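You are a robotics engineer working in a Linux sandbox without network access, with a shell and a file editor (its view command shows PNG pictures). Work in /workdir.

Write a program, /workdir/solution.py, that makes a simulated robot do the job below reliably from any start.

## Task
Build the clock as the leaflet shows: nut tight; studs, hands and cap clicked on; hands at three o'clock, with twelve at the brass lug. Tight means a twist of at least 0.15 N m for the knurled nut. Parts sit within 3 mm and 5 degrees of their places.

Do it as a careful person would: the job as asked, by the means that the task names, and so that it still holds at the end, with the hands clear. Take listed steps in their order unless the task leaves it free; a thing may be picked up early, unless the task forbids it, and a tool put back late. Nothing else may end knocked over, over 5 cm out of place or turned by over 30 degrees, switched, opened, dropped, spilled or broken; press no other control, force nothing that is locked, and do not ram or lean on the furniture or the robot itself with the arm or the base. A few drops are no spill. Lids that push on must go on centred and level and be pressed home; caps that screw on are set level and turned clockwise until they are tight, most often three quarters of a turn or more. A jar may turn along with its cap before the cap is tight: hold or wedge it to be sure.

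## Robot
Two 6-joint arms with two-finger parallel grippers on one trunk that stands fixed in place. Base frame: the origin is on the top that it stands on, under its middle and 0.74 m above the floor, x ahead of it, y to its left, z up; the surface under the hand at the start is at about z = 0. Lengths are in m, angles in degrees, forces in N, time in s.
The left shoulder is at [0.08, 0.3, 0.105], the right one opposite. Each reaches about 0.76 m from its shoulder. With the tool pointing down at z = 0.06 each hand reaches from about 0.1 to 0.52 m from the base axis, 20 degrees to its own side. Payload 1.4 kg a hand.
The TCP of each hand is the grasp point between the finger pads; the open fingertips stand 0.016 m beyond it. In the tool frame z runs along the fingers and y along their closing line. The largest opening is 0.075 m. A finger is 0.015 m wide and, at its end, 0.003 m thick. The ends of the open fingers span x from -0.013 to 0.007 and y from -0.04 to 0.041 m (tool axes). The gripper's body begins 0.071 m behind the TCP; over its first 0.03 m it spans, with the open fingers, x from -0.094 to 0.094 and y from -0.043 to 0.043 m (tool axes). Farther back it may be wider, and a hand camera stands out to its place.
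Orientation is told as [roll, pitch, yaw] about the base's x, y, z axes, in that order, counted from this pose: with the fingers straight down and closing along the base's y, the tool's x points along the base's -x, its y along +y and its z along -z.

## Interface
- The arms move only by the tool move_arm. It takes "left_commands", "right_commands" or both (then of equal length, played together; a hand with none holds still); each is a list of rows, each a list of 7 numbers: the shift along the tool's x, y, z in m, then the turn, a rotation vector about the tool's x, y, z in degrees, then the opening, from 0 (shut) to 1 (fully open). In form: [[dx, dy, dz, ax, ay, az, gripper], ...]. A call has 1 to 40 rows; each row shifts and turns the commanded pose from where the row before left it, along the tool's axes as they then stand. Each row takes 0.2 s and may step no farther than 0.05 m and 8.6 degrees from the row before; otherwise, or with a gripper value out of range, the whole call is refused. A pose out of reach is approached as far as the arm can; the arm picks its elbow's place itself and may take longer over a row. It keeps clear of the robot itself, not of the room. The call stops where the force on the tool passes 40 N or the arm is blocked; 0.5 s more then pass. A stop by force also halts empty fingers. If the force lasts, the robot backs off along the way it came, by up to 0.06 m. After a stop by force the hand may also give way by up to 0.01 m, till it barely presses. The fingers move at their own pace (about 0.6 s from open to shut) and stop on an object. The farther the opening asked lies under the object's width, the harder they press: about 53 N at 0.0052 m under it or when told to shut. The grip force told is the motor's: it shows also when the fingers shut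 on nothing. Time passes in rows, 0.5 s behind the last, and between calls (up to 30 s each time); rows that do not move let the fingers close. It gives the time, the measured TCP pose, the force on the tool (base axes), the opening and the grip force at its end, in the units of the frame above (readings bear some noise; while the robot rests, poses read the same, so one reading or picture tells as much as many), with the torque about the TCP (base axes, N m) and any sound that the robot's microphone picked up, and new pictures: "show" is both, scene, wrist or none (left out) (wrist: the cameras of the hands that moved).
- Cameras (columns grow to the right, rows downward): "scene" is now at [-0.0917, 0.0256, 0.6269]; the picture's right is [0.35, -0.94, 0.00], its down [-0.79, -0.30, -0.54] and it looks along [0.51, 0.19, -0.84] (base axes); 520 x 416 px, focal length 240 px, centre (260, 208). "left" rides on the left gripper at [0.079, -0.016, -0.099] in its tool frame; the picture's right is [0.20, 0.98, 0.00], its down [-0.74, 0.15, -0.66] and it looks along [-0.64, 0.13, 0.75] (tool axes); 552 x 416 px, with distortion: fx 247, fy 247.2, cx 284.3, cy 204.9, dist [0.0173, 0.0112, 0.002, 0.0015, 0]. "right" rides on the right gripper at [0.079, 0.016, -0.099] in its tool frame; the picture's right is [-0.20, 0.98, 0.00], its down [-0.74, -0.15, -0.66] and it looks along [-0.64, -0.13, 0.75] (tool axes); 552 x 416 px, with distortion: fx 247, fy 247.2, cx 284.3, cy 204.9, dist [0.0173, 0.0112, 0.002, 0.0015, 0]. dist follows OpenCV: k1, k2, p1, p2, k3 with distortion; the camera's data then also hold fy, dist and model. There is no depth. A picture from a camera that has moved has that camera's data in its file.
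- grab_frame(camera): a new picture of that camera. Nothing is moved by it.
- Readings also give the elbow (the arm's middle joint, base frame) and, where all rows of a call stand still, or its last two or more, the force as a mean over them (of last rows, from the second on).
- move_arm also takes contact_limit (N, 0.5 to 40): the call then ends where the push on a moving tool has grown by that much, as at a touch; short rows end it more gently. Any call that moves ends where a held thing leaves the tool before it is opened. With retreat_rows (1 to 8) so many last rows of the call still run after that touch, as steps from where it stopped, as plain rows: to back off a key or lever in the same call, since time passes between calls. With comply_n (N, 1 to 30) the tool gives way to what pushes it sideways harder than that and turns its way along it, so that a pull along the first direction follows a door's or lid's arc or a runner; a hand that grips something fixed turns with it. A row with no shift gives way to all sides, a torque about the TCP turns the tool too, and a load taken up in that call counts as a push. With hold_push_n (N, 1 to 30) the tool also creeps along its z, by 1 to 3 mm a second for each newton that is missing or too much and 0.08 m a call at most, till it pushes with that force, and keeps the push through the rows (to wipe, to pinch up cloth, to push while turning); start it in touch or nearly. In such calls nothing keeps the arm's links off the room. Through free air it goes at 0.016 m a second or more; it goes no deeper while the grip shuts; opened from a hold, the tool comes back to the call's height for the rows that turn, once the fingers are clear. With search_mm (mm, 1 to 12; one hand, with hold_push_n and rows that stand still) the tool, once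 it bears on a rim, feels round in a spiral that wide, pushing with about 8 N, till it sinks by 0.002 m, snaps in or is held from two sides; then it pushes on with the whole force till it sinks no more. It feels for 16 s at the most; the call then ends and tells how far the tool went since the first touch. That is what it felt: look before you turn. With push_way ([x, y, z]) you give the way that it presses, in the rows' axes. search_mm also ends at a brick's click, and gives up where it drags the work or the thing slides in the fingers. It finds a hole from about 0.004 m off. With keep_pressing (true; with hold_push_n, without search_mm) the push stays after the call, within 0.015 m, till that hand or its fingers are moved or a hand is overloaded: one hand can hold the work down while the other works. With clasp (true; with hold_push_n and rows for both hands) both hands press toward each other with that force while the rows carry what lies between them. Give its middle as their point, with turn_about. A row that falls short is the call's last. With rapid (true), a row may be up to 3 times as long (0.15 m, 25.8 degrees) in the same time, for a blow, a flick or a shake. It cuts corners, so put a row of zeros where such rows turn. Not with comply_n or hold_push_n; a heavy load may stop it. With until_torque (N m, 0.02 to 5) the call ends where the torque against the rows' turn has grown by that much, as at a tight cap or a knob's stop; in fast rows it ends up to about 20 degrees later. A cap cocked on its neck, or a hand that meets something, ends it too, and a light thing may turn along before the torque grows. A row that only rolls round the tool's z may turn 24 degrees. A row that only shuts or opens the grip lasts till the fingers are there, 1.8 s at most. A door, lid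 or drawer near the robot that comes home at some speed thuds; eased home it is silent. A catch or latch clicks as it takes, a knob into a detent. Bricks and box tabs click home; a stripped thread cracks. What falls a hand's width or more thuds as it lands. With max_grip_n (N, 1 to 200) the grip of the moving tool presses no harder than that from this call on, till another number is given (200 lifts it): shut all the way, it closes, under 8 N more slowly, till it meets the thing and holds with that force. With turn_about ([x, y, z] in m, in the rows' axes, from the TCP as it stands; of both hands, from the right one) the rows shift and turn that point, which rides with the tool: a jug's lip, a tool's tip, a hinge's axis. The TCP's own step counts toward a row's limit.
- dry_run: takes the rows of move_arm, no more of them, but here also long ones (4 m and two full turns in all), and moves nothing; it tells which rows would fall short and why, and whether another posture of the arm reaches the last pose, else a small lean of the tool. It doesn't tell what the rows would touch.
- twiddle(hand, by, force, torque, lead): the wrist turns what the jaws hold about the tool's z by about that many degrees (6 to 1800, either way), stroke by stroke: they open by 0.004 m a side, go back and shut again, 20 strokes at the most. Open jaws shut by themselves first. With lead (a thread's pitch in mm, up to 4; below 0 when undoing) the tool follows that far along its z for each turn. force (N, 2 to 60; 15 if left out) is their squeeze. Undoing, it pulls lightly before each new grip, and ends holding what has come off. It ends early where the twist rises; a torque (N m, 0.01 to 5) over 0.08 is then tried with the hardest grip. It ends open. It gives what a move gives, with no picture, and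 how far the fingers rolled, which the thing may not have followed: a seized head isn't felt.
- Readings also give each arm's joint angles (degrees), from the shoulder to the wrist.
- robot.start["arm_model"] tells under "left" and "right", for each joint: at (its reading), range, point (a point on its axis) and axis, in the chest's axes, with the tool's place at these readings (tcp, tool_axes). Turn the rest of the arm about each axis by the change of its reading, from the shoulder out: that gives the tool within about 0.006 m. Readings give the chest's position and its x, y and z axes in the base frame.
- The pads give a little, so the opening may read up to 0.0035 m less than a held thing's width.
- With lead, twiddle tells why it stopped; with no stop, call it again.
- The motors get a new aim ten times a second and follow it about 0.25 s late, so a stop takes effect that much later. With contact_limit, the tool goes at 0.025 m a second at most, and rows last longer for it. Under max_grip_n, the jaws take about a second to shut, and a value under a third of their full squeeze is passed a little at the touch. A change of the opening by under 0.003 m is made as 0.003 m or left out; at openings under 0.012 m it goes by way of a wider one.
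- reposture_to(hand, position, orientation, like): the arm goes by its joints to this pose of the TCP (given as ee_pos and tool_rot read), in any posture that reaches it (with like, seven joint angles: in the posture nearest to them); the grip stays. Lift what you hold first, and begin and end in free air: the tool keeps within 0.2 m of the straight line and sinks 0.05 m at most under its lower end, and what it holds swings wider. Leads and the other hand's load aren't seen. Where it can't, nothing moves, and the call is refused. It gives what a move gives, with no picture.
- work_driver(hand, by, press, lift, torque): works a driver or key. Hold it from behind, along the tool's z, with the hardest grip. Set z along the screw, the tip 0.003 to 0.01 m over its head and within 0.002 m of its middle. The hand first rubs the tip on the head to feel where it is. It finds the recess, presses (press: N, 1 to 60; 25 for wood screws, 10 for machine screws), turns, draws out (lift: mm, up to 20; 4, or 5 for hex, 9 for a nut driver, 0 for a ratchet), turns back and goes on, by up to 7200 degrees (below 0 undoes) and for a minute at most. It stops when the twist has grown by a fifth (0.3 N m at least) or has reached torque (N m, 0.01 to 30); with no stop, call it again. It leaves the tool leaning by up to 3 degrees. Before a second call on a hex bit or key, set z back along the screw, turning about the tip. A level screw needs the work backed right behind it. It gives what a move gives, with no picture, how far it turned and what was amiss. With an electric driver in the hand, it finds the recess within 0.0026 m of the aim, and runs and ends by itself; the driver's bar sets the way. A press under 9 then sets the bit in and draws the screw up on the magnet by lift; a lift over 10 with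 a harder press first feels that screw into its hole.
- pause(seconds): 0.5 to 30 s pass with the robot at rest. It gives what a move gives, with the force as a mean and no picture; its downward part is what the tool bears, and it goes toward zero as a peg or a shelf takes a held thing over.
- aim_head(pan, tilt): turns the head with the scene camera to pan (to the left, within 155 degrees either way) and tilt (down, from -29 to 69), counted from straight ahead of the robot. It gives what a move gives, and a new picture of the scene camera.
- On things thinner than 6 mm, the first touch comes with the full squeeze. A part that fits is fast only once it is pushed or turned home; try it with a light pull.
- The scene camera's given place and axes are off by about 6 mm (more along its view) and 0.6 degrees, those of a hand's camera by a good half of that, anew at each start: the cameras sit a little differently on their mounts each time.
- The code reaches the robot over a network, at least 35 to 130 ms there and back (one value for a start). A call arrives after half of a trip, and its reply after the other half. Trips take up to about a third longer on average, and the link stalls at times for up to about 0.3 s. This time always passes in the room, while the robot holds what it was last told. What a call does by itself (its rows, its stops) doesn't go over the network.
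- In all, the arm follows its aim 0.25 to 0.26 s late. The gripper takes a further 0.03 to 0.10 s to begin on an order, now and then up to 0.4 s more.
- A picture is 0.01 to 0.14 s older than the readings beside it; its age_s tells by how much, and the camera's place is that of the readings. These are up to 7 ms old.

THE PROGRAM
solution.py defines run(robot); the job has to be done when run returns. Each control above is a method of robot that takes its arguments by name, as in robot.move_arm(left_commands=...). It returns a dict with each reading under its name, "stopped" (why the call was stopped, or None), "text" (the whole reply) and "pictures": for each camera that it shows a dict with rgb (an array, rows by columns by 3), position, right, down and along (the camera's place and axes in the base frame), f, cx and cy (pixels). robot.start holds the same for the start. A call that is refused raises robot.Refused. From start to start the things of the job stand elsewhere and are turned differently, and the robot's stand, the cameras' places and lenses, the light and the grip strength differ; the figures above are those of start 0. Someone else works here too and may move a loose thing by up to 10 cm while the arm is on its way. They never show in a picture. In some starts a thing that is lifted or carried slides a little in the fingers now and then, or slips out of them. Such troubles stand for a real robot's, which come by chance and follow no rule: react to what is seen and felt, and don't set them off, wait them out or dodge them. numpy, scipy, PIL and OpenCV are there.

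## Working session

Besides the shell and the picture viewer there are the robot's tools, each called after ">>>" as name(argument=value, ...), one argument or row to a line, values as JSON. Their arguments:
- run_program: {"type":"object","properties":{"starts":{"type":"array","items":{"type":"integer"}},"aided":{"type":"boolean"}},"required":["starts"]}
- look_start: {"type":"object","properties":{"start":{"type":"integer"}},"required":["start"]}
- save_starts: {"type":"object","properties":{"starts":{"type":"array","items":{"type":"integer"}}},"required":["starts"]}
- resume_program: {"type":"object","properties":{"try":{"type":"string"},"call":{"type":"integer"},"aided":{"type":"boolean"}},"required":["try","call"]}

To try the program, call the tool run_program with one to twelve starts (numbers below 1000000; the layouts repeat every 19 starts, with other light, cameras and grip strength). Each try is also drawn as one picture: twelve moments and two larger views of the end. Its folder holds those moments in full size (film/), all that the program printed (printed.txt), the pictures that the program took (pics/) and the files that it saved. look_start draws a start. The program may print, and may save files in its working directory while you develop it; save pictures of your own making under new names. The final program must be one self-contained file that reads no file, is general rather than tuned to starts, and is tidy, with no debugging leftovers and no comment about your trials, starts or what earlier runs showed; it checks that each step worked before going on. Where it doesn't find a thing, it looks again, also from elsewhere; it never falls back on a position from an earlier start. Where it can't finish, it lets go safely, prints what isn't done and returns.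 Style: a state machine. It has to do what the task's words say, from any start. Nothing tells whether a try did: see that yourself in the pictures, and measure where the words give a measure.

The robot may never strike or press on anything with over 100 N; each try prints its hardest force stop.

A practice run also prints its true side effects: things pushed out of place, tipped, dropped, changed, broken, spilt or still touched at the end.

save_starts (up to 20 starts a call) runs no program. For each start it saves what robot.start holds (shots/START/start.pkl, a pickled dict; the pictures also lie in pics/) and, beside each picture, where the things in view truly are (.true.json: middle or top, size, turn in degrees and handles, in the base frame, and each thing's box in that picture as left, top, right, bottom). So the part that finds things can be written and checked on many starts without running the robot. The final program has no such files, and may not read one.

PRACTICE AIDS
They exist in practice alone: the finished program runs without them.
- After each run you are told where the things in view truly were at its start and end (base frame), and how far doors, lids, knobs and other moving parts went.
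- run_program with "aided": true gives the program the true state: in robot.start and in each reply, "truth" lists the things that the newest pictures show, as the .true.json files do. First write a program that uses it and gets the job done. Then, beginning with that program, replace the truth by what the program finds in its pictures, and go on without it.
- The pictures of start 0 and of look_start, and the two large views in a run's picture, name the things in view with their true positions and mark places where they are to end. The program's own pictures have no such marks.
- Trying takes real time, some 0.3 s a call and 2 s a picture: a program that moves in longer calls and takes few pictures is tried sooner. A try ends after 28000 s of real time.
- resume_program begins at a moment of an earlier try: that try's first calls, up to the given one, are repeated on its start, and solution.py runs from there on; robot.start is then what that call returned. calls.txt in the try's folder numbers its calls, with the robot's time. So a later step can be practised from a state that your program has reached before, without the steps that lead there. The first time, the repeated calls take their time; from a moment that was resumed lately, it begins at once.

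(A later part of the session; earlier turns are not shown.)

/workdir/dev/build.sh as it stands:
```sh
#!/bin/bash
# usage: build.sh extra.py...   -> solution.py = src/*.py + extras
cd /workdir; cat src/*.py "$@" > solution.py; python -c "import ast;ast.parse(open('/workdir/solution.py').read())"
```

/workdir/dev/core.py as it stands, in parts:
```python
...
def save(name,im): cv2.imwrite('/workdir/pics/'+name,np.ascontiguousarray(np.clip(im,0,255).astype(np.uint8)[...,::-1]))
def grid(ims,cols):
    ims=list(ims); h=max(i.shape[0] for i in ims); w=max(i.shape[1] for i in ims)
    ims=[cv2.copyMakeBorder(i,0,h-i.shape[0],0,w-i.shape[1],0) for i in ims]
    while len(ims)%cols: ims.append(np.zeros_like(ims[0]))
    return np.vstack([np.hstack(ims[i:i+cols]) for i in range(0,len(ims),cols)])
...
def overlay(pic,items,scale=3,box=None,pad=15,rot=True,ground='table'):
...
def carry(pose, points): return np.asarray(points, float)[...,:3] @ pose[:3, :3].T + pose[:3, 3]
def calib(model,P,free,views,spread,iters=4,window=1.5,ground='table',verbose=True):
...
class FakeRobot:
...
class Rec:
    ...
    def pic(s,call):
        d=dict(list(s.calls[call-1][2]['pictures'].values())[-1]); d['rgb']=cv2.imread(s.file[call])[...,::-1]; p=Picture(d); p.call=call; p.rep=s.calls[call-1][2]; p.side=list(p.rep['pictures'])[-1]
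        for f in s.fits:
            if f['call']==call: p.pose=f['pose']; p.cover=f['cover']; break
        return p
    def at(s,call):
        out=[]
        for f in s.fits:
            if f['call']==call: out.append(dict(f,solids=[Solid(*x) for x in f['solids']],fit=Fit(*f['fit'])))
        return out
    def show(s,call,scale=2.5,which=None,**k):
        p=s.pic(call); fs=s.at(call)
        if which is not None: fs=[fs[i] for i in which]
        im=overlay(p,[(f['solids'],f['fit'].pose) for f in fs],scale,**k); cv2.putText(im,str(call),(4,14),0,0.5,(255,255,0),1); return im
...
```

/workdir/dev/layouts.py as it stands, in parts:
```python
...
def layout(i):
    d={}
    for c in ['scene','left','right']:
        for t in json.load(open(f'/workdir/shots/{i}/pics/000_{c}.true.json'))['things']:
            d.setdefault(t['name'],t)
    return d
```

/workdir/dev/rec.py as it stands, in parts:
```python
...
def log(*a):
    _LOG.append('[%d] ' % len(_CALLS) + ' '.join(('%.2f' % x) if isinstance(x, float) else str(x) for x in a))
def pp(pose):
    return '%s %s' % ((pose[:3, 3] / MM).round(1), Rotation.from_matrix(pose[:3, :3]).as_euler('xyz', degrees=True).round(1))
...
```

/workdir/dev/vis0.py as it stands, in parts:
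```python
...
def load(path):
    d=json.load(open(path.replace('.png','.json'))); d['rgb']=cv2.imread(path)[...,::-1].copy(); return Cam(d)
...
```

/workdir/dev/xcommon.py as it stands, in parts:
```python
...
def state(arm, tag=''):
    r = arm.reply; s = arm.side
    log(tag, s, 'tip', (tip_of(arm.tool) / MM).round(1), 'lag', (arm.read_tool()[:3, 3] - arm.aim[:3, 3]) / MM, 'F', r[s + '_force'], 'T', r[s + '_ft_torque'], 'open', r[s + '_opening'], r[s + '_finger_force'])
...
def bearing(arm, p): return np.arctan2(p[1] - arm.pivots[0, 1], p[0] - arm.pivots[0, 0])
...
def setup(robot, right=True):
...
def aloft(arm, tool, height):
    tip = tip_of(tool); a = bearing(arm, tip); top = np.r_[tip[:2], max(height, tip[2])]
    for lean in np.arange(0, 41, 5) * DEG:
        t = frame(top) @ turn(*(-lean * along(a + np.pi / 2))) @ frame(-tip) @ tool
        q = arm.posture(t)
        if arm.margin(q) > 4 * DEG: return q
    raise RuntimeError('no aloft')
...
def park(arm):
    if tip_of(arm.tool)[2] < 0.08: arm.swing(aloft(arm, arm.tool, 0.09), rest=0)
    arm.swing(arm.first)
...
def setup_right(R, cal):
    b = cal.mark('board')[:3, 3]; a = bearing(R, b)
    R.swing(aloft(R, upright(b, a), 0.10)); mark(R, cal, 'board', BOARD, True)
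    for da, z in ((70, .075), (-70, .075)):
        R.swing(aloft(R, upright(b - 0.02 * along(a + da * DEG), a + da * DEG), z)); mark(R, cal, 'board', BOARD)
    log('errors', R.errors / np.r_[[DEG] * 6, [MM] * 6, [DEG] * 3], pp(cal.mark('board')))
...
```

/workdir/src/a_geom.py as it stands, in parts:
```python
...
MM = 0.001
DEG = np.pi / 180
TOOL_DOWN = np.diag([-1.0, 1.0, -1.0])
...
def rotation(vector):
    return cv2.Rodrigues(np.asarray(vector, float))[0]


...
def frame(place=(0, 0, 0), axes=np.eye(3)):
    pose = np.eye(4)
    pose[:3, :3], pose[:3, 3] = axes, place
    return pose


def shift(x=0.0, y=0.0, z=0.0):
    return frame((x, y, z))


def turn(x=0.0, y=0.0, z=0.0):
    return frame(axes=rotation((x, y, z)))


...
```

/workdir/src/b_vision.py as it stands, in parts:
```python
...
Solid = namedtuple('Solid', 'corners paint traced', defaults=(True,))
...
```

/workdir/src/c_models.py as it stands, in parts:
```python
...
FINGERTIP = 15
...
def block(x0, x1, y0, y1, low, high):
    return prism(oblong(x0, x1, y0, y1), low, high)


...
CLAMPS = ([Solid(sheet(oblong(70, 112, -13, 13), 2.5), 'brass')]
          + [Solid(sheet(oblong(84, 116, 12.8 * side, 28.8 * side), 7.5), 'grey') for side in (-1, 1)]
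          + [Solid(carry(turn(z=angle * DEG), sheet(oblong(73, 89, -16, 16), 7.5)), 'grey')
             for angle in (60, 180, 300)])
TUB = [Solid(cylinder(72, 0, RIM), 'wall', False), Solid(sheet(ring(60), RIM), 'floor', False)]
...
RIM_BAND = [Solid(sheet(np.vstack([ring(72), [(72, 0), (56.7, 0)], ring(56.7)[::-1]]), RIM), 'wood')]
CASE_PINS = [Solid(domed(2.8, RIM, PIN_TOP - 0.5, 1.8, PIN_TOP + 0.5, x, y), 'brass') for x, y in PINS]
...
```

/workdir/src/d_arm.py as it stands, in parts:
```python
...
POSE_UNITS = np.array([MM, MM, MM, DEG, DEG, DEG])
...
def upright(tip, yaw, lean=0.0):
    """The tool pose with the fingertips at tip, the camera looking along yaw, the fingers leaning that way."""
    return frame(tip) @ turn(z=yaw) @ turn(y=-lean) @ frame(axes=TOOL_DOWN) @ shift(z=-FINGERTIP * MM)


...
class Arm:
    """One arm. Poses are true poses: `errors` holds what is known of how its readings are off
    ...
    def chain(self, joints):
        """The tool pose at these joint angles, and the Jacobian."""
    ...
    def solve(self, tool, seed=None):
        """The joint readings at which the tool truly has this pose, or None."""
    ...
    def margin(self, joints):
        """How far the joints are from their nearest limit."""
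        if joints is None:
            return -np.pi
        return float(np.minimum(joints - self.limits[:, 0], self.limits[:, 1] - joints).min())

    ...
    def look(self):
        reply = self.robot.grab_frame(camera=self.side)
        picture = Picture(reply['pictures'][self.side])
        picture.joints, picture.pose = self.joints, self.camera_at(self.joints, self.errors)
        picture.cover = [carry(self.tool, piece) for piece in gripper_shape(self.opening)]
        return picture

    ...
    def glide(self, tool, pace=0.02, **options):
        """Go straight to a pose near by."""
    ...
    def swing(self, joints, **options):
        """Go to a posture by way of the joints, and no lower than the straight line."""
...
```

View /workdir/pics/a.png

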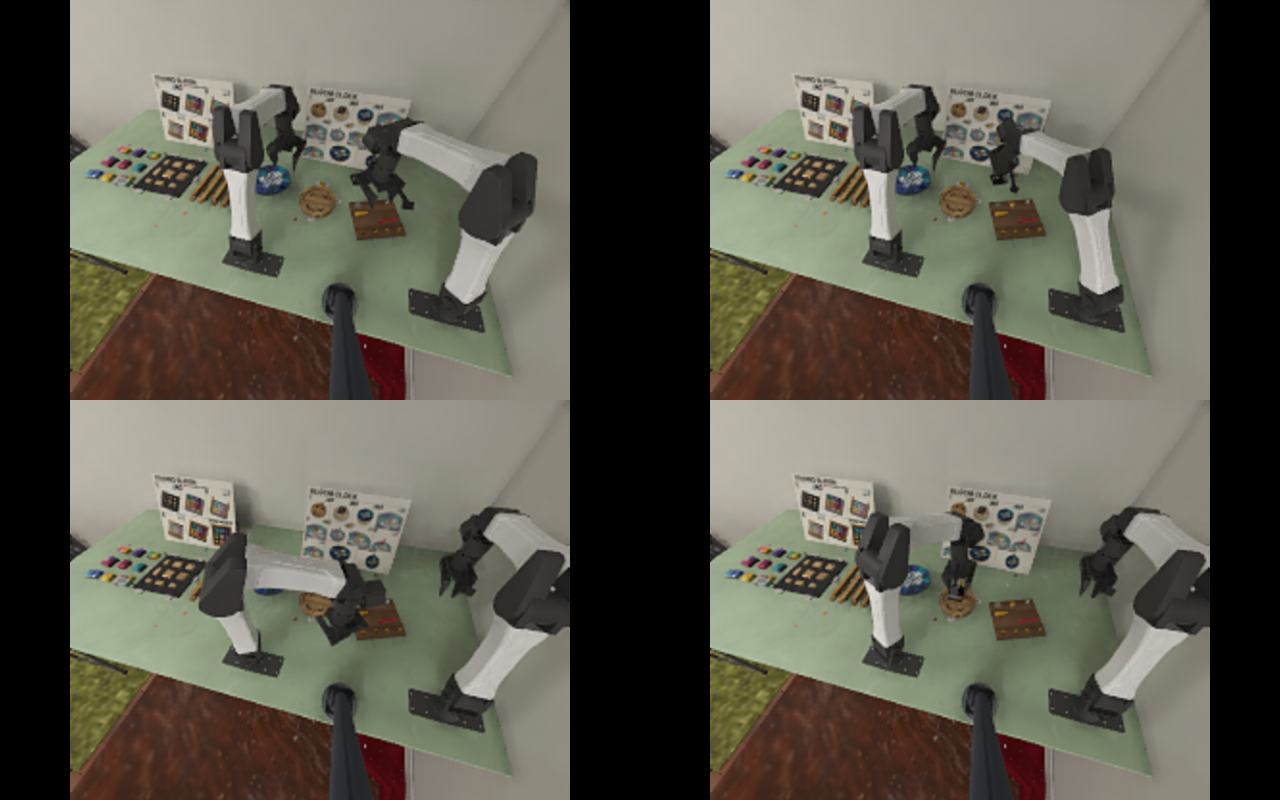

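```bash
cd /workdir; cat > dev/x4.py <<'E'
def sideways(tip, az, alpha, side=1):
    return frame(tip) @ turn(z=az) @ turn(y=-(np.pi / 2 - alpha)) @ frame(axes=TOOL_DOWN) @ turn(z=side * np.pi / 2) @ shift(z=-FINGERTIP * MM)
def run(robot):
    L, R, cal = setup(robot); park(L); setup_right(R, cal)
    tip = np.array([0.62, -0.2, 0.10]); az = bearing(R, tip)
    for side in (1, -1):
        for alpha, w in ((0, 8), (0, 30), (0, 60), (10, 8), (10, 30), (20, 8), (20, 30)):
            if side == -1 and alpha: break
            t = sideways(tip, az, alpha * DEG, side); R.grip = w / 75
            q = R.solve(t, np.array([az * R.axes[0, 2], 0.8, 1.3, -0.5, 1.57, side * 1.5 * R.axes[5, 2]]))
            R.swing(q)
            R.glide(shift(z=-0.11) @ t, pace=0.005, contact_limit=4)
            state(R, '%d %d %d' % (side, alpha, w)); log(pp(R.tool), R.joints / DEG)
            if alpha == 0 and w == 8:
                L.swing(aloft(L, upright((0.5, -0.05, 0.06), -60 * DEG), 0.06)); L.look(); park(L)
            R.glide(t)
E
dev/build.sh dev/xcommon.py dev/x4.py dev/rec.py
```

```text
(no output)
```

>>> run_program(
  starts=[11],
  aided=true,
)

```text
start 11: the program ran to its end; ended at 134 s after 57 calls; force stops 0; side effects: none; picture: runs/010_start11/film.png
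truly, at the start (base frame, m): clock movement middle [0.5, 0.004, 0.027], turned 25.0 degrees; poured clock face middle [0.387, 0.367, 0.034], turned -99.0 degrees; washer middle [0.354, -0.009, 0.018], turned -71.0 degrees; hour hand middle [0.318, -0.029, 0.019], turned -71.0 degrees; minute hand middle [0.308, -0.12, 0.019], turned 19.0 degrees; centre cap middle [0.393, -0.122, 0.021], turned -71.0 degrees; drying puck middle [0.387, 0.367, 0.015], turned -119.0 degrees; clock case middle [0.357, 0.15, 0.021], turned -90.0 degrees; long frame rail middle [0.332, 0.505, 0.011], turned 0.0 degrees; peg board middle [0.318, -0.085, 0.01], turned -71.0 degrees; short frame rail middle [0.332, 0.554, 0.011], turned 0.0 degrees; long frame rail middle [0.332, 0.603, 0.011], turned 0.0 degrees; clock leaflet middle [0.67, 0.08, 0.133], turned -93.0 degrees; short frame rail middle [0.332, 0.652, 0.011], turned 0.0 degrees
truly, at the end (base frame, m): clock movement middle [0.5, 0.004, 0.027], turned 25.0 degrees; poured clock face middle [0.387, 0.367, 0.034], turned -99.0 degrees; washer middle [0.354, -0.009, 0.018], turned -71.0 degrees; knurled nut middle [0.373, -0.066, 0.019], turned -71.0 degrees; hour hand middle [0.318, -0.029, 0.019], turned -71.0 degrees; minute hand middle [0.308, -0.12, 0.019], turned 19.0 degrees; centre cap middle [0.393, -0.122, 0.021], turned -71.0 degrees; clock case middle [0.357, 0.15, 0.021], turned -90.0 degrees; long frame rail middle [0.332, 0.505, 0.011], turned 0.0 degrees; short frame rail middle [0.332, 0.554, 0.011], turned 0.0 degrees; clock leaflet middle [0.67, 0.08, 0.133], turned -93.0 degrees; peg board middle [0.318, -0.085, 0.01], turned -71.0 degrees; long frame rail middle [0.332, 0.603, 0.011], turned 0.0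 degrees; short frame rail middle [0.332, 0.652, 0.011], turned 0.0 degrees
```

```bash
cd /workdir; tail -n +14 runs/010_start11/log.txt | cut -c1-220; cd dev; python - <<'E'
from core import *
r=Rec('010_start11'); cs=sorted(r.file)[-2:]; print(cs)
save('a.png',grid([r.show(c,2,[]) for c in cs],2))
E
```

```text
[21] 1 0 8 right tip [ 619.4 -199.3   44.7] lag [0. 0. 0.] F [-1.5, 0.6, 1.1] T [0.05, 0.04, -0.05] open 0.01 0.10
[21] [ 604.7 -202.    44.5] [ 89.5   0.1 100.3] [  3.19  50.15 119.84 -79.49  82.19  91.13]
[28]   ~ move_arm the right forearm leant on something, up to 15 N | stopped in row 14 (right hand): the force on the tool changed by as much as was asked; the commanded pose now lies on the row's line, as far along as t
[28] 1 0 30 right tip [ 619.8 -199.3   41.2] lag [0. 0. 0.] F [-0.3, 0.2, 0.4] T [-0.02, -0.01, 0.04] open 0.03 0.10
[28] [ 605.  -201.9   41.3] [ 90.3  -0.  100.2] [  3.24  50.15 119.78 -78.62  82.32  91.13]
[31]   ~ move_arm stopped in row 12 (right hand): the force on the tool changed by as much as was asked; the commanded pose now lies on the row's line, as far along as the tool got
[31] 1 0 60 right tip [ 621.1 -200.2   53.4] lag [0. 0. 0.] F [0.4, -0.5, -0.2] T [0.01, -0.06, 0.01] open 0.06 0.00
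[31] [ 606.3 -202.8   53.2] [ 89.4   0.3 100.2] [  3.11  48.55 119.88 -78.03  82.21  90.95]
[34]   ~ move_arm stopped in row 18 (right hand): the force on the tool changed by as much as was asked; the commanded pose now lies on the row's line, as far along as the tool got
[34] 1 10 8 right tip [ 619.7 -199.8   22.8] lag [0. 0. 0.] F [0.7, 0.6, -0.8] T [0.01, -0.01, 0.04] open 0.01 0.10
[34] [ 605.2 -202.4   25.4] [100.1  -0.4 100. ] [  3.26  45.49 119.89 -64.2   82.56  90.37]
[37]   ~ move_arm stopped in row 18 (right hand): the force on the tool changed by as much as was asked; the commanded pose now lies on the row's line, as far along as the tool got
[37] 1 10 30 right tip [ 620.3 -199.2   24. ] lag [0. 0. 0.] F [-0.3, 0.0, 0.1] T [-0.02, -0.01, 0.04] open 0.03 0.10
[37] [ 605.8 -201.8   26.7] [100.3   0.2 100.1] [  3.34  45.07 119.73 -63.42  82.66  89.75]
[40]   ~ move_arm stopped in row 21 (right hand): the force on the tool changed by as much as was asked; the commanded pose now lies on the row's line, as far along as the tool got
[40] 1 20 8 right tip [ 619.5 -199.6    6.4] lag [0. 0. 0.] F [0.3, 0.7, -0.4] T [0.0, 0.04, 0.05] open 0.01 0.10
[40] [ 605.7 -202.1   11.6] [110.2  -0.3 100.1] [  3.36  41.69 117.21 -47.54  82.8   89.12]
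[43]   ~ move_arm stopped in row 20 (right hand): the force on the tool changed by as much as was asked; the commanded pose now lies on the row's line, as far along as the tool got
[43] 1 20 30 right tip [ 619.  -199.7   12.3] lag [0. 0. 0.] F [-0.9, -0.8, 0.0] T [-0.05, 0.04, -0.04] open 0.03 0.10
[43] [ 605.1 -202.2   17.4] [109.9   0.2 100.1] [  3.42  40.63 117.56 -47.14  83.03  88.71]
[46]   ~ move_arm the right forearm leant on something, up to 14 N | stopped in row 15 (right hand): the force on the tool changed by as much as was asked; the commanded pose now lies on the row's line, as far along as t
[46] -1 0 8 right tip [ 619.1 -199.7   43.8] lag [0. 0. 0.] F [-1.5, 0.2, 1.1] T [0.01, -0.01, -0.02] open 0.01 0.00
[46] [ 604.3 -202.3   43.7] [-89.9   0.1 -79.9] [ 15.95  49.85 120.26 -79.21  95.14 -88.72]
[53]   ~ move_arm the right forearm leant on something, up to 16 N | stopped in row 14 (right hand): the force on the tool changed by as much as was asked; the commanded pose now lies on the row's line, as far along as t
[53] -1 0 30 right tip [ 619.5 -199.8   41.5] lag [0. 0. 0.] F [-0.1, 0.3, -0.4] T [0.02, 0.0, -0.01] open 0.03 0.10
[53] [ 604.7 -202.5   41.6] [-90.4  -0.2 -79.9] [ 15.9   49.93 120.15 -78.68  95.09 -88.97]
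[56]   ~ move_arm stopped in row 11 (right hand): the force on the tool changed by as much as was asked; the commanded pose now lies on the row's line, as far along as the tool got
[56] -1 0 60 right tip [ 620.3 -199.9   53.3] lag [0. 0. 0.] F [-0.6, 0.7, 0.4] T [-0.01, -0.02, 0.03] open 0.06 0.10
[56] [ 605.5 -202.6   53.2] [-89.6  -0.2 -79.8] [ 15.82  48.29 120.41 -78.1   94.92 -89.05]
[23, 48]
```

View /workdir/pics/a.png

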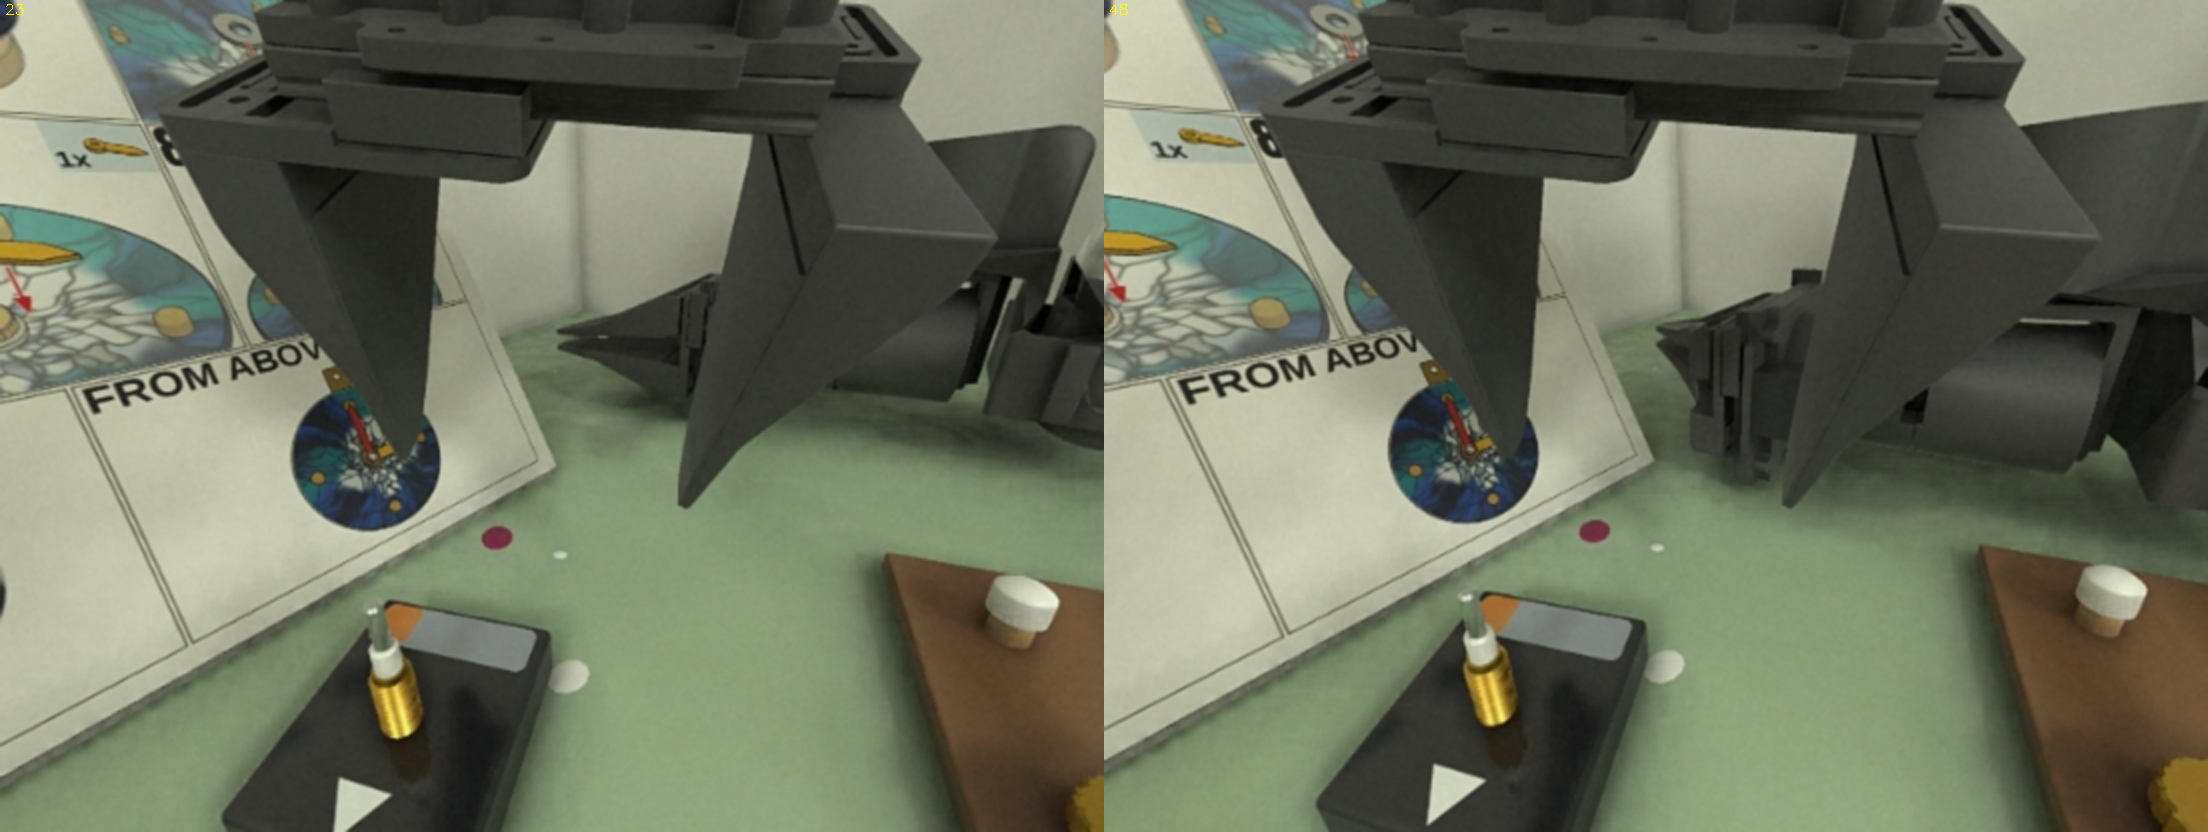

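```bash
cd /workdir/dev; cat layouts.py; python - <<'E'
from core import *
import json
R=Arm(FakeRobot(11),'right'); print(R.pivots,R.axes,R.first/DEG,R.limits/DEG,R.first_tool,R.mount,sep='\n')
z=np.zeros(6); z[4]=np.pi/2; print(R.chain(z)[0])
for t in json.load(open(glob.glob('/workdir/shots/11/pics/*scene*.true.json')[0]))[:40]: print({k:v for k,v in t.items() if k in('name','centre','size','yaw','foot_top_z')})
E
```

```text
import json,numpy as np
def layout(i):
    d={}
    for c in ['scene','left','right']:
        for t in json.load(open(f'/workdir/shots/{i}/pics/000_{c}.true.json'))['things']:
            d.setdefault(t['name'],t)
    return d
[[ 0.06   -0.3     0.0641]
 [ 0.08   -0.2998  0.105 ]
 [ 0.1973 -0.299   0.3415]
 [ 0.4489 -0.2973  0.3601]
 [ 0.486  -0.2971  0.2848]
 [ 0.4454 -0.2972  0.2508]]
[[ 0.      0.      1.    ]
 [-0.0069  1.      0.    ]
 [-0.0069  1.      0.    ]
 [-0.0069  1.      0.    ]
 [-0.9995 -0.0069  0.032 ]
 [-0.032   0.0037 -0.9995]]
[ 0.39 26.39 73.15 82.29 89.78  0.35]
[[-148.  173.]
 [ -88.  118.]
 [   2.  175.]
 [ -88.   88.]
 [   2.  178.]
 [-118.  118.]]
[[-0.9995 -0.0007 -0.032   0.3972]
 [-0.0008  1.      0.0037 -0.2968]
 [ 0.032   0.0037 -0.9995  0.1213]
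 [ 0.      0.      0.      1.    ]]
[[-0.2011 -0.7392 -0.6427  0.0794]
 [ 0.9796 -0.1522 -0.1314  0.0151]
 [-0.0006 -0.656   0.7547 -0.0999]
 [ 0.      0.      0.      1.    ]]
[[ 1.     -0.0001  0.      0.064 ]
 [ 0.0001  1.      0.0001 -0.3   ]
 [-0.     -0.0001  1.      0.8544]
 [ 0.      0.      0.      1.    ]]Traceback (most recent call last):
  File "<stdin>", line 5, in <module>
KeyError: slice(None, 40, None)
```

```bash
cd /workdir/dev; python - <<'E'
from core import *
from layouts import layout
for k,t in layout(11).items(): print(k,{a:v for a,v in t.items() if a in('centre','size','yaw','foot_top_z')})
for i in range(19):
    d=layout(i); f=d['poured clock face']; c=d['clock case']; b=d['peg board']; m=d.get('clock movement',{})
    print(i,'case',c['centre'][0]-.02,c['centre'][1],'face',f['centre'][:2],f['yaw'],'board',b['centre'][:2],b['yaw'],'mov',m.get('centre'),m.get('yaw'))
E
```

```text
clock movement {'centre': [0.5, 0.004, 0.027], 'size': [0.056, 0.064, 0.053], 'yaw': 25.0, 'foot_top_z': [0.0, 0.053]}
poured clock face {'centre': [0.387, 0.367, 0.034], 'size': [0.17, 0.17, 0.008], 'yaw': -99.0, 'foot_top_z': [0.03, 0.038]}
washer {'centre': [0.354, -0.009, 0.018], 'size': [0.028, 0.028, 0.003], 'yaw': -71.0, 'foot_top_z': [0.016, 0.019]}
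hour hand {'centre': [0.318, -0.029, 0.019], 'size': [0.05, 0.016, 0.006], 'yaw': -71.0, 'foot_top_z': [0.016, 0.022]}
minute hand {'centre': [0.308, -0.12, 0.019], 'size': [0.016, 0.076, 0.006], 'yaw': 19.0, 'foot_top_z': [0.016, 0.022]}
centre cap {'centre': [0.393, -0.122, 0.021], 'size': [0.012, 0.012, 0.01], 'yaw': -71.0, 'foot_top_z': [0.016, 0.026]}
drying puck {'centre': [0.387, 0.367, 0.015], 'size': [0.08, 0.08, 0.03], 'yaw': -119.0, 'foot_top_z': [0.0, 0.03]}
clock case {'centre': [0.357, 0.15, 0.021], 'size': [0.144, 0.184, 0.041], 'yaw': -90.0, 'foot_top_z': [0.0, 0.041]}
long frame rail {'centre': [0.332, 0.505, 0.011], 'size': [0.228, 0.018, 0.022], 'yaw': 0.0, 'foot_top_z': [0.0, 0.022]}
peg board {'centre': [0.318, -0.085, 0.01], 'size': [0.18, 0.163, 0.02], 'yaw': -71.0, 'foot_top_z': [0.0, 0.02]}
short frame rail {'centre': [0.332, 0.554, 0.011], 'size': [0.214, 0.018, 0.022], 'yaw': 0.0, 'foot_top_z': [0.0, 0.022]}
clock leaflet {'centre': [0.67, 0.08, 0.133], 'size': [0.42, 0.193, 0.265], 'yaw': -93.0, 'foot_top_z': [0.0, 0.265]}
0 case 0.287 0.15 face [0.239, 0.381] -89.0 board [0.202, -0.105] -65.0 mov [0.394, -0.02, 0.027] 31.0
1 case 0.33699999999999997 0.15 face [0.325, 0.348] -82.0 board [0.307, -0.06] -83.0 mov [0.462, -0.032, 0.027] 131.0
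2 case 0.33699999999999997 0.15 face [0.338, 0.364] -79.0 board [0.245, -0.04] -97.0 mov [0.462, -0.09, 0.027] -168.0
3 case 0.33699999999999997 0.1 face [0.22, 0.31] -79.0 board [0.401, -0.124] -92.0 mov [0.494, 0.043, 0.027] -174.0
4 case 0.33699999999999997 0.15 face [0.326, 0.346] -90.0 board [0.18, -0.062] -119.0 mov [0.384, -0.111, 0.027] -22.0
5 case 0.33699999999999997 0.15 face [0.242, 0.386] -89.0 board [0.244, -0.045] -100.0 mov [0.492, -0.046, 0.027] 103.0
6 case 0.33699999999999997 0.15 face [0.386, 0.338] -80.0 board [0.224, -0.102] -82.0 mov [0.467, -0.094, 0.027] -7.0
7 case 0.287 0.05 face [0.22, 0.245] -78.0 board [0.235, -0.205] -117.0 mov [0.408, -0.195, 0.027] -5.0
8 case 0.287 0.1 face [0.219, 0.314] -91.0 board [0.252, -0.142] -96.0 mov [0.478, -0.108, 0.027] -165.0
9 case 0.33699999999999997 0.15 face [0.317, 0.363] -100.0 board [0.363, -0.04] -86.0 mov [0.305, -0.196, 0.027] -59.0
10 case 0.33699999999999997 0.1 face [0.25, 0.294] -105.0 board [0.368, -0.184] -95.0 mov [0.148, 0.034, 0.027] 43.0
11 case 0.33699999999999997 0.15 face [0.387, 0.367] -99.0 board [0.318, -0.085] -71.0 mov [0.5, 0.004, 0.027] 25.0
12 case 0.33699999999999997 0.15 face [0.256, 0.348] -70.0 board [0.18, -0.078] -58.0 mov [0.444, 0.02, 0.027] 175.0
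13 case 0.33699999999999997 0.15 face [0.375, 0.345] -79.0 board [0.306, -0.048] -98.0 mov [0.272, -0.272, 0.027] 63.0
14 case 0.33699999999999997 0.15 face [0.328, 0.367] -105.0 board [0.268, -0.068] -74.0 mov [0.476, 0.007, 0.027] 138.0
15 case 0.287 0.15 face [0.283, 0.364] -103.0 board [0.26, -0.056] -102.0 mov [0.163, -0.226, 0.027] 16.0
16 case 0.33699999999999997 0.15 face [0.372, 0.354] -61.0 board [0.247, -0.117] -60.0 mov [0.417, -0.027, 0.027] 163.0
17 case 0.33699999999999997 0.1 face [0.265, 0.317] -78.0 board [0.258, -0.163] -91.0 mov [0.405, -0.12, 0.027] -138.0
18 case 0.287 0.15 face [0.246, 0.358] -64.0 board [0.162, -0.054] -105.0 mov [0.394, -0.043, 0.027] 42.0
```

```bash
cd /workdir/dev; cat > t11.py <<'E'
from core import *
from layouts import layout
import time
def sideways(tip, az, alpha, side=1):
    return frame(tip) @ turn(z=az) @ turn(y=-(np.pi / 2 - alpha)) @ frame(axes=TOOL_DOWN) @ turn(z=side * np.pi / 2) @ shift(z=-FINGERTIP * MM)
def posture(self,tool):
    wrist=carry(tool,(-0.044,0,-0.166))-self.pivots[0]; b=np.arctan2(wrist[1],wrist[0])
    local=rotation((0,0,-b))@tool[:3,:3]; z=local[:,2]
    pitch=np.arctan2(z[0],z[2])%(2*np.pi); yaw=np.arcsin(np.clip(z[1],-1,1))
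    rest=rotation((yaw,0,0))@rotation((0,-pitch,0))@local
    roll=np.arctan2(rest[1,0],rest[0,0])
    return self.solve(tool,np.array([b,0.6,1.7,pitch-2.3,np.pi/2-yaw,roll]))
def balls(arm,q):
    tool=arm.chain(q)[0]
    axes,place=np.eye(3),np.zeros(3); P=[]
    for i in range(6):
        P.append(axes@arm.pivots[i]+place); axes=axes@rotation(arm.axes[i]*(q[i]-arm.first[i])); place=P[-1]-axes@arm.pivots[i]
    B=np.array([(0,0,0,15),(-12,0,-25,24),(-25,0,-55,34),(-30,0,-85,40),(-60,0,-85,40),(-44,0,-130,38),(-44,0,-170,45),(30,0,-110,25),(80,0,-105,30)])*MM
    return np.vstack([np.c_[carry(tool,B[:,:3]),B[:,3]],[[*(P[3]*s+P[2]*(1-s)),0.045] for s in (1,.8,.6)]])
def clearance(b,obst):
    out=(b[3:,2]-b[3:,3]).min()
    for x,y,r,h in obst:
        out=min(out,(np.hypot(np.maximum(np.hypot(b[:,0]-x,b[:,1]-y)-r,0),np.maximum(b[:,2]-h,0))-b[:,3]).min())
    return out
if __name__=='__main__':
  for i in range(19):
    d=layout(i); rb=FakeRobot(i); f=np.array(d['poured clock face']['centre']); c=np.array(d['clock case']['centre'])-[.02,0,0]; b=d['peg board']['centre']; fy=d['poured clock face']['yaw']+90
    obst=[(c[0],c[1],.072,.042),(c[0],c[1],.006,.063),(b[0],b[1],.115,.028),(0,0,.04,1),(.06,.3,.07,.3),(.06,-.3,.07,.3)]+[(x,c[1]+.38,.035,.022) for x in np.arange(.15,.5,.03)]
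    print(i,'face',f[:2],'case',c[:2],'yaw',fy)
    for side in ('right','left'):
        A=Arm(rb,side)
        for s in (1,-1):
            res={}
            for az in range(-180,180,10):
                u=np.array([np.cos(az*DEG),np.sin(az*DEG),0])
                for al in (10,15,20,25,30):
                    q=posture(A,sideways(f-0.065*u,az*DEG,al*DEG,s))
                    if A.margin(q)>4*DEG and clearance(balls(A,q),obst)>0.006: res[az]=al; break
            pl=[]
            for az in range(-180,180,10):
                u=np.array([np.cos(az*DEG),np.sin(az*DEG),0])
                q=posture(A,sideways(c*[1,1,0]+[0,0,.062]-0.065*u,az*DEG,7*DEG,s))
                if A.margin(q)>3*DEG and clearance(balls(A,q),obst[2:])>0.002: pl.append(az)
            print('  ',side,s,'pick',res,'place',pl)
E
time python t11.py
```

```text
0 face [0.239 0.381] case [0.287 0.15 ] yaw 1.0
   right 1 pick {100: 30, 110: 30} place [30, 40, 70, 80, 90, 100, 110, 120]
   right -1 pick {90: 25, 100: 30} place [50, 60, 90, 100, 110]
   left 1 pick {} place []
   left -1 pick {-50: 30, -40: 25} place [-80]
1 face [0.325 0.348] case [0.337 0.15 ] yaw 8.0
   right 1 pick {} place [10, 20, 30, 40, 50, 60, 70, 80, 90, 100, 110, 120]
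   right -1 pick {50: 25, 60: 30} place [30, 40, 50, 60, 70, 80, 90, 100]
   left 1 pick {} place [10, 20]
   left -1 pick {-60: 25, -50: 20, -40: 20} place [-80, -70, -60]
2 face [0.338 0.364] case [0.337 0.15 ] yaw 11.0
   right 1 pick {100: 30} place [10, 20, 30, 40, 50, 60, 70, 80, 90, 100, 110, 120]
   right -1 pick {50: 25, 60: 30, 70: 30, 80: 30} place [30, 40, 50, 60, 70, 80, 90, 100]
   left 1 pick {} place [10, 20]
   left -1 pick {-60: 30, -50: 25, -40: 20, -30: 20} place [-80, -70, -60]
3 face [0.22 0.31] case [0.337 0.1  ] yaw 11.0
   right 1 pick {60: 10, 70: 10, 80: 30, 120: 30} place [10, 20, 30, 70, 80, 90, 100, 110]
   right -1 pick {70: 30, 80: 25, 90: 25, 100: 25} place [0, 30, 40, 80, 90, 100]
   left 1 pick {70: 25} place [0, 10]
   left -1 pick {-70: 30, -60: 25} place [-90, -80, -70]
4 face [0.326 0.346] case [0.337 0.15 ] yaw 0.0
   right 1 pick {} place [10, 20, 30, 40, 50, 60, 70, 80, 90, 100, 110, 120]
   right -1 pick {50: 25, 60: 30} place [30, 40, 50, 60, 70, 80, 90, 100]
   left 1 pick {} place [10, 20]
   left -1 pick {-60: 25, -50: 20, -40: 20} place [-80, -70, -60]
5 face [0.242 0.386] case [0.337 0.15 ] yaw 1.0
   right 1 pick {90: 30, 100: 30, 110: 30} place [10, 20, 30, 40, 50, 60, 70, 80, 90, 100, 110, 120]
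   right -1 pick {90: 25, 100: 25, 110: 25} place [30, 40, 50, 60, 70, 80, 90, 100]
   left 1 pick {90: 30, 100: 30} place [10, 20]
   left -1 pick {-50: 30, -40: 25} place [-80, -70, -60]
6 face [0.386 0.338] case [0.337 0.15 ] yaw 10.0
   right 1 pick {} place [10, 20, 30, 40, 50, 60, 70, 80, 90, 100, 110, 120]
   right -1 pick {40: 25} place [30, 40, 50, 60, 70, 80, 90, 100]
   left 1 pick {} place [10, 20]
   left -1 pick {-60: 20, -50: 20, -40: 20, -30: 20, -20: 10} place [-80, -70, -60]
7 face [0.22  0.245] case [0.287 0.05 ] yaw 12.0
   right 1 pick {50: 10, 60: 30} place [20, 80, 90, 100, 110]
   right -1 pick {70: 25, 80: 30, 90: 30} place [90]
   left 1 pick {50: 30} place []
   left -1 pick {-90: 30, -80: 25} place [-100, -90, -80]
8 face [0.219 0.314] case [0.287 0.1  ] yaw -1.0
   right 1 pick {120: 30} place [30, 80, 90, 100, 110, 120]
   right -1 pick {80: 25, 90: 25, 100: 30} place [0, 90, 100]
   left 1 pick {} place []
   left -1 pick {-60: 25} place [-90, -80]
9 face [0.317 0.363] case [0.337 0.15 ] yaw -10.0
   right 1 pick {} place [10, 20, 30, 40, 50, 60, 70, 80, 90, 100, 110, 120]
   right -1 pick {60: 25, 70: 30, 80: 25} place [30, 40, 50, 60, 70, 80, 90, 100]
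   left 1 pick {} place [10, 20]
   left -1 pick {-60: 30, -50: 20, -40: 20} place [-80, -70, -60]
10 face [0.25  0.294] case [0.337 0.1  ] yaw -15.0
   right 1 pick {60: 10, 70: 30} place [10, 20, 30, 70, 80, 90, 100, 110]
   right -1 pick {70: 25, 80: 25, 90: 30, 100: 30} place [0, 30, 40, 80, 90, 100]
   left 1 pick {60: 20} place [0, 10]
   left -1 pick {-70: 25, -60: 20} place [-90, -80, -70]
11 face [0.387 0.367] case [0.337 0.15 ] yaw -9.0
   right 1 pick {20: 10, 30: 25, 90: 25} place [10, 20, 30, 40, 50, 60, 70, 80, 90, 100, 110, 120]
   right -1 pick {40: 25, 50: 30, 60: 25, 70: 30} place [30, 40, 50, 60, 70, 80, 90, 100]
   left 1 pick {} place [10, 20]
   left -1 pick {-60: 25, -50: 25, -40: 20, -30: 20, -20: 20} place [-80, -70, -60]
12 face [0.256 0.348] case [0.337 0.15 ] yaw 20.0
   right 1 pick {} place [10, 20, 30, 40, 50, 60, 70, 80, 90, 100, 110, 120]
   right -1 pick {80: 25, 90: 30, 100: 30} place [30, 40, 50, 60, 70, 80, 90, 100]
   left 1 pick {} place [10, 20]
   left -1 pick {-60: 30, -50: 25} place [-80, -70, -60]
13 face [0.375 0.345] case [0.337 0.15 ] yaw 11.0
   right 1 pick {20: 10} place [10, 20, 30, 40, 50, 60, 70, 80, 90, 100, 110, 120]
   right -1 pick {40: 25, 60: 30} place [30, 40, 50, 60, 70, 80, 90, 100]
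   left 1 pick {} place [10, 20]
   left -1 pick {-60: 20, -50: 20, -40: 20, -30: 20} place [-80, -70, -60]
14 face [0.328 0.367] case [0.337 0.15 ] yaw -15.0
   right 1 pick {} place [10, 20, 30, 40, 50, 60, 70, 80, 90, 100, 110, 120]
   right -1 pick {60: 25, 70: 30, 80: 30} place [30, 40, 50, 60, 70, 80, 90, 100]
   left 1 pick {} place [10, 20]
   left -1 pick {-60: 30, -50: 25, -40: 20, -30: 20} place [-80, -70, -60]
15 face [0.283 0.364] case [0.287 0.15 ] yaw -13.0
   right 1 pick {110: 30} place [30, 40, 70, 80, 90, 100, 110, 120]
   right -1 pick {70: 30, 80: 30} place [50, 60, 90, 100, 110]
   left 1 pick {} place []
   left -1 pick {-60: 30, -50: 25, -40: 20} place [-80]
16 face [0.372 0.354] case [0.337 0.15 ] yaw 29.0
   right 1 pick {30: 25} place [10, 20, 30, 40, 50, 60, 70, 80, 90, 100, 110, 120]
   right -1 pick {40: 25, 50: 30, 60: 30} place [30, 40, 50, 60, 70, 80, 90, 100]
   left 1 pick {} place [10, 20]
   left -1 pick {-60: 25, -50: 20, -40: 20, -30: 20} place [-80, -70, -60]
17 face [0.265 0.317] case [0.337 0.1  ] yaw 12.0
   right 1 pick {60: 20, 70: 30, 120: 25} place [10, 20, 30, 70, 80, 90, 100, 110]
   right -1 pick {60: 20, 70: 25, 80: 25, 90: 25, 100: 30} place [0, 30, 40, 80, 90, 100]
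   left 1 pick {60: 20} place [0, 10]
   left -1 pick {-70: 30, -60: 25} place [-90, -80, -70]
18 face [0.246 0.358] case [0.287 0.15 ] yaw 26.0
   right 1 pick {} place [30, 40, 70, 80, 90, 100, 110, 120]
   right -1 pick {80: 30, 90: 30} place [50, 60, 90, 100, 110]
   left 1 pick {} place []
   left -1 pick {-50: 25, -40: 20} place [-80]
real	1m11.776s
user	1m11.781s
sys	0m0.144s
```

```bash
cd /workdir/dev; python - <<'E'
from core import *
np.set_printoptions(precision=2)
r=Rec('007_start11'); L=Arm(FakeRobot(11),'left'); T=[];G=[]
for m in r.moves:
    if m['side']!='left' or not m['ok']: continue
    rep=r.calls[m['call']-1][2]; F=np.r_[rep['left_force'],rep['left_ft_torque']]
    T.append(-L.chain(m['joints'])[1].T@F); G.append(m['aim']-m['joints'])
T=np.array(T);G=np.array(G)
for j in range(6):
    k=np.polyfit(T[:,j],G[:,j],1); print(j,1/k[0],k[1]/DEG,np.std(G[:,j]-np.polyval(k,T[:,j]))/DEG,np.ptp(T[:,j]))
E
```

```text
0 512.4683758161016 0.07643601523437563 0.12077177904153653 0.8322199994398195
1 132.0586235105867 0.09898125225095125 0.28155656880633523 3.9623816587225615
2 85.95487784305672 0.101884467047942 0.26253148772115453 4.015744492981714
3 -62.41406669402872 -0.34689433000488773 0.8888084858236722 1.4767495507450321
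4 253.85294648123417 -0.06364520326036731 0.1431836393266405 0.5039404316125357
5 50.95022728774068 0.14633374384784809 0.16108641353444095 0.23316782175201578
```

```bash
cd /workdir/dev; python - <<'E'
from core import *
np.set_printoptions(precision=2)
r=Rec('007_start11'); L=Arm(FakeRobot(11),'left')
for m in r.moves:
    if m['side']!='left' or not m['ok']: continue
    rep=r.calls[m['call']-1][2]; F=np.r_[rep['left_force'],rep['left_ft_torque']]
    if F[2]>5: 
        J=L.chain(m['joints'])[1]; lag=m['aim']-m['joints']
        print(F,-J.T@F,lag/DEG,lag*[80,80,80,10,10,10],-np.linalg.solve(J.T,lag*[80,80,80,10,10,10]))
E
```

```text
[ 0.9  -1.7   8.9   0.29  0.29 -0.01] [-0.34  2.34  2.03 -0.23  0.27 -0.09] [ 0.12  1.5   1.74 -2.68  0.16  0.26] [ 0.17  2.09  2.43 -0.47  0.03  0.05] [ 4.49 -1.35 10.57  0.68  1.15 -0.17]
[ 3.   -2.4   9.3   0.29  0.36  0.01] [-0.17  2.52  2.75  0.23  0.26 -0.14] [ 0.03  1.14  2.13 -2.79 -0.05 -0.02] [ 0.05  1.59  2.97 -0.49 -0.01 -0.  ] [ 8.19 -3.7  11.53  1.26  2.03 -0.24]
[ 2.6  -0.7   9.4   0.28  0.32 -0.01] [ 0.21  2.53  2.47  0.01  0.03 -0.05] [ 0.06  1.35  1.91 -2.52  0.05  0.11] [ 0.08  1.88  2.66 -0.44  0.01  0.02] [ 5.99 -2.45 10.86  0.93  1.49 -0.19]
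[ 1.4  -1.4   9.    0.26 -0.18  0.  ] [-0.17  2.85  2.59  0.28  0.02 -0.06] [ 0.06  1.5   1.66 -2.56  0.01 -0.09] [ 0.08  2.1   2.32 -0.45  0.   -0.02] [ 3.83 -1.54 10.2   0.7   1.   -0.1 ]
[ 1.1  -0.7   9.2   0.3  -0.23  0.01] [-0.01  2.92  2.48  0.17 -0.12 -0.04] [ 0.01  1.29  1.87 -2.53 -0.11  0.07] [ 0.02  1.81  2.61 -0.44 -0.02  0.01] [ 6.15 -2.71 10.6   0.99  1.54 -0.19]
[ 2.5  -1.9   9.2   0.35  0.23 -0.03] [-0.17  2.56  2.6   0.15  0.11 -0.07] [ 0.15  1.23  1.99 -2.81  0.12  0.09] [ 0.21  1.72  2.78 -0.49  0.02  0.02] [ 7.3  -2.58 11.16  0.99  1.83 -0.21]
[1.8  0.3  9.   0.07 0.05 0.02] [ 0.39  2.7   2.34  0.07 -0.   -0.03] [ 0.01  1.22  1.99 -2.69 -0.18  0.06] [ 0.01  1.7   2.77 -0.47 -0.03  0.01] [ 7.09 -3.28 11.03  1.16  1.76 -0.22]
[ 1.1   0.6   8.2  -0.14 -0.23  0.01] [0.35 2.76 2.27 0.24 0.07 0.  ] [ 0.24  1.13  2.01 -2.66  0.39  0.28] [ 0.34  1.58  2.8  -0.46  0.07  0.05] [ 8.14 -2.55 10.93  0.98  2.01 -0.27]
[ 0.7  -0.2   9.8  -0.19 -0.24  0.05] [ 0.1   3.24  2.64  0.23  0.29 -0.08] [ 0.17  1.32  1.71 -2.43  0.24  0.11] [ 0.24  1.84  2.39 -0.42  0.04  0.02] [ 5.2  -1.54 10.    0.69  1.3  -0.16]
```

```bash
cd /workdir/dev; cat > t12.py <<'E'
from core import *
views=[]
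for run in ('007_start11','007_start15','006_start13'):
    r=Rec(run)
    for c in (4,6,8,10):
        fs=r.at(c)
        if not fs: continue
        f=max(fs,key=lambda f:f['fit'].quality); views.append([r.pic(c),f['fit'].pose])
print(len(views))
def model(P,p):
    G=[Solid(block(x0*a+P['ox'],P['xo']*a+P['ox'],y0*b,P['yo']*b,P['lo'],P['hi']),'dark') for a in (-1,1) for b in (-1,1) for x0,y0 in ((P['xi'],P['ye']),(P['xe'],P['yi']))]
    return CLAMPS+TUB+G+RIM_BAND+CASE_PINS
P=dict(ox=-4,xo=35.6,yo=31.6,lo=10,hi=18,xi=32.6,yi=28.6,ye=15,xe=21)
P=calib(model,P,list(P),views,np.array([2,2,2,.5,.5,1])*POSE_UNITS,iters=6)
save('a.png',grid([overlay(v[0],[(model(P,0),v[1])],4.5,pad=-25) for v in views[:6]],3))
E
python t12.py
```

```text
12
q 0.774 0.71 {'ox': -3.97, 'xo': 36.17, 'yo': 32.28, 'lo': 10.71, 'hi': 19.03, 'xi': 32.6, 'yi': 28.62, 'ye': 15.25, 'xe': 20.76}
q 0.793 0.71 {'ox': -3.96, 'xo': 36.23, 'yo': 32.23, 'lo': 10.64, 'hi': 19.02, 'xi': 32.58, 'yi': 28.63, 'ye': 15.24, 'xe': 20.77}
```

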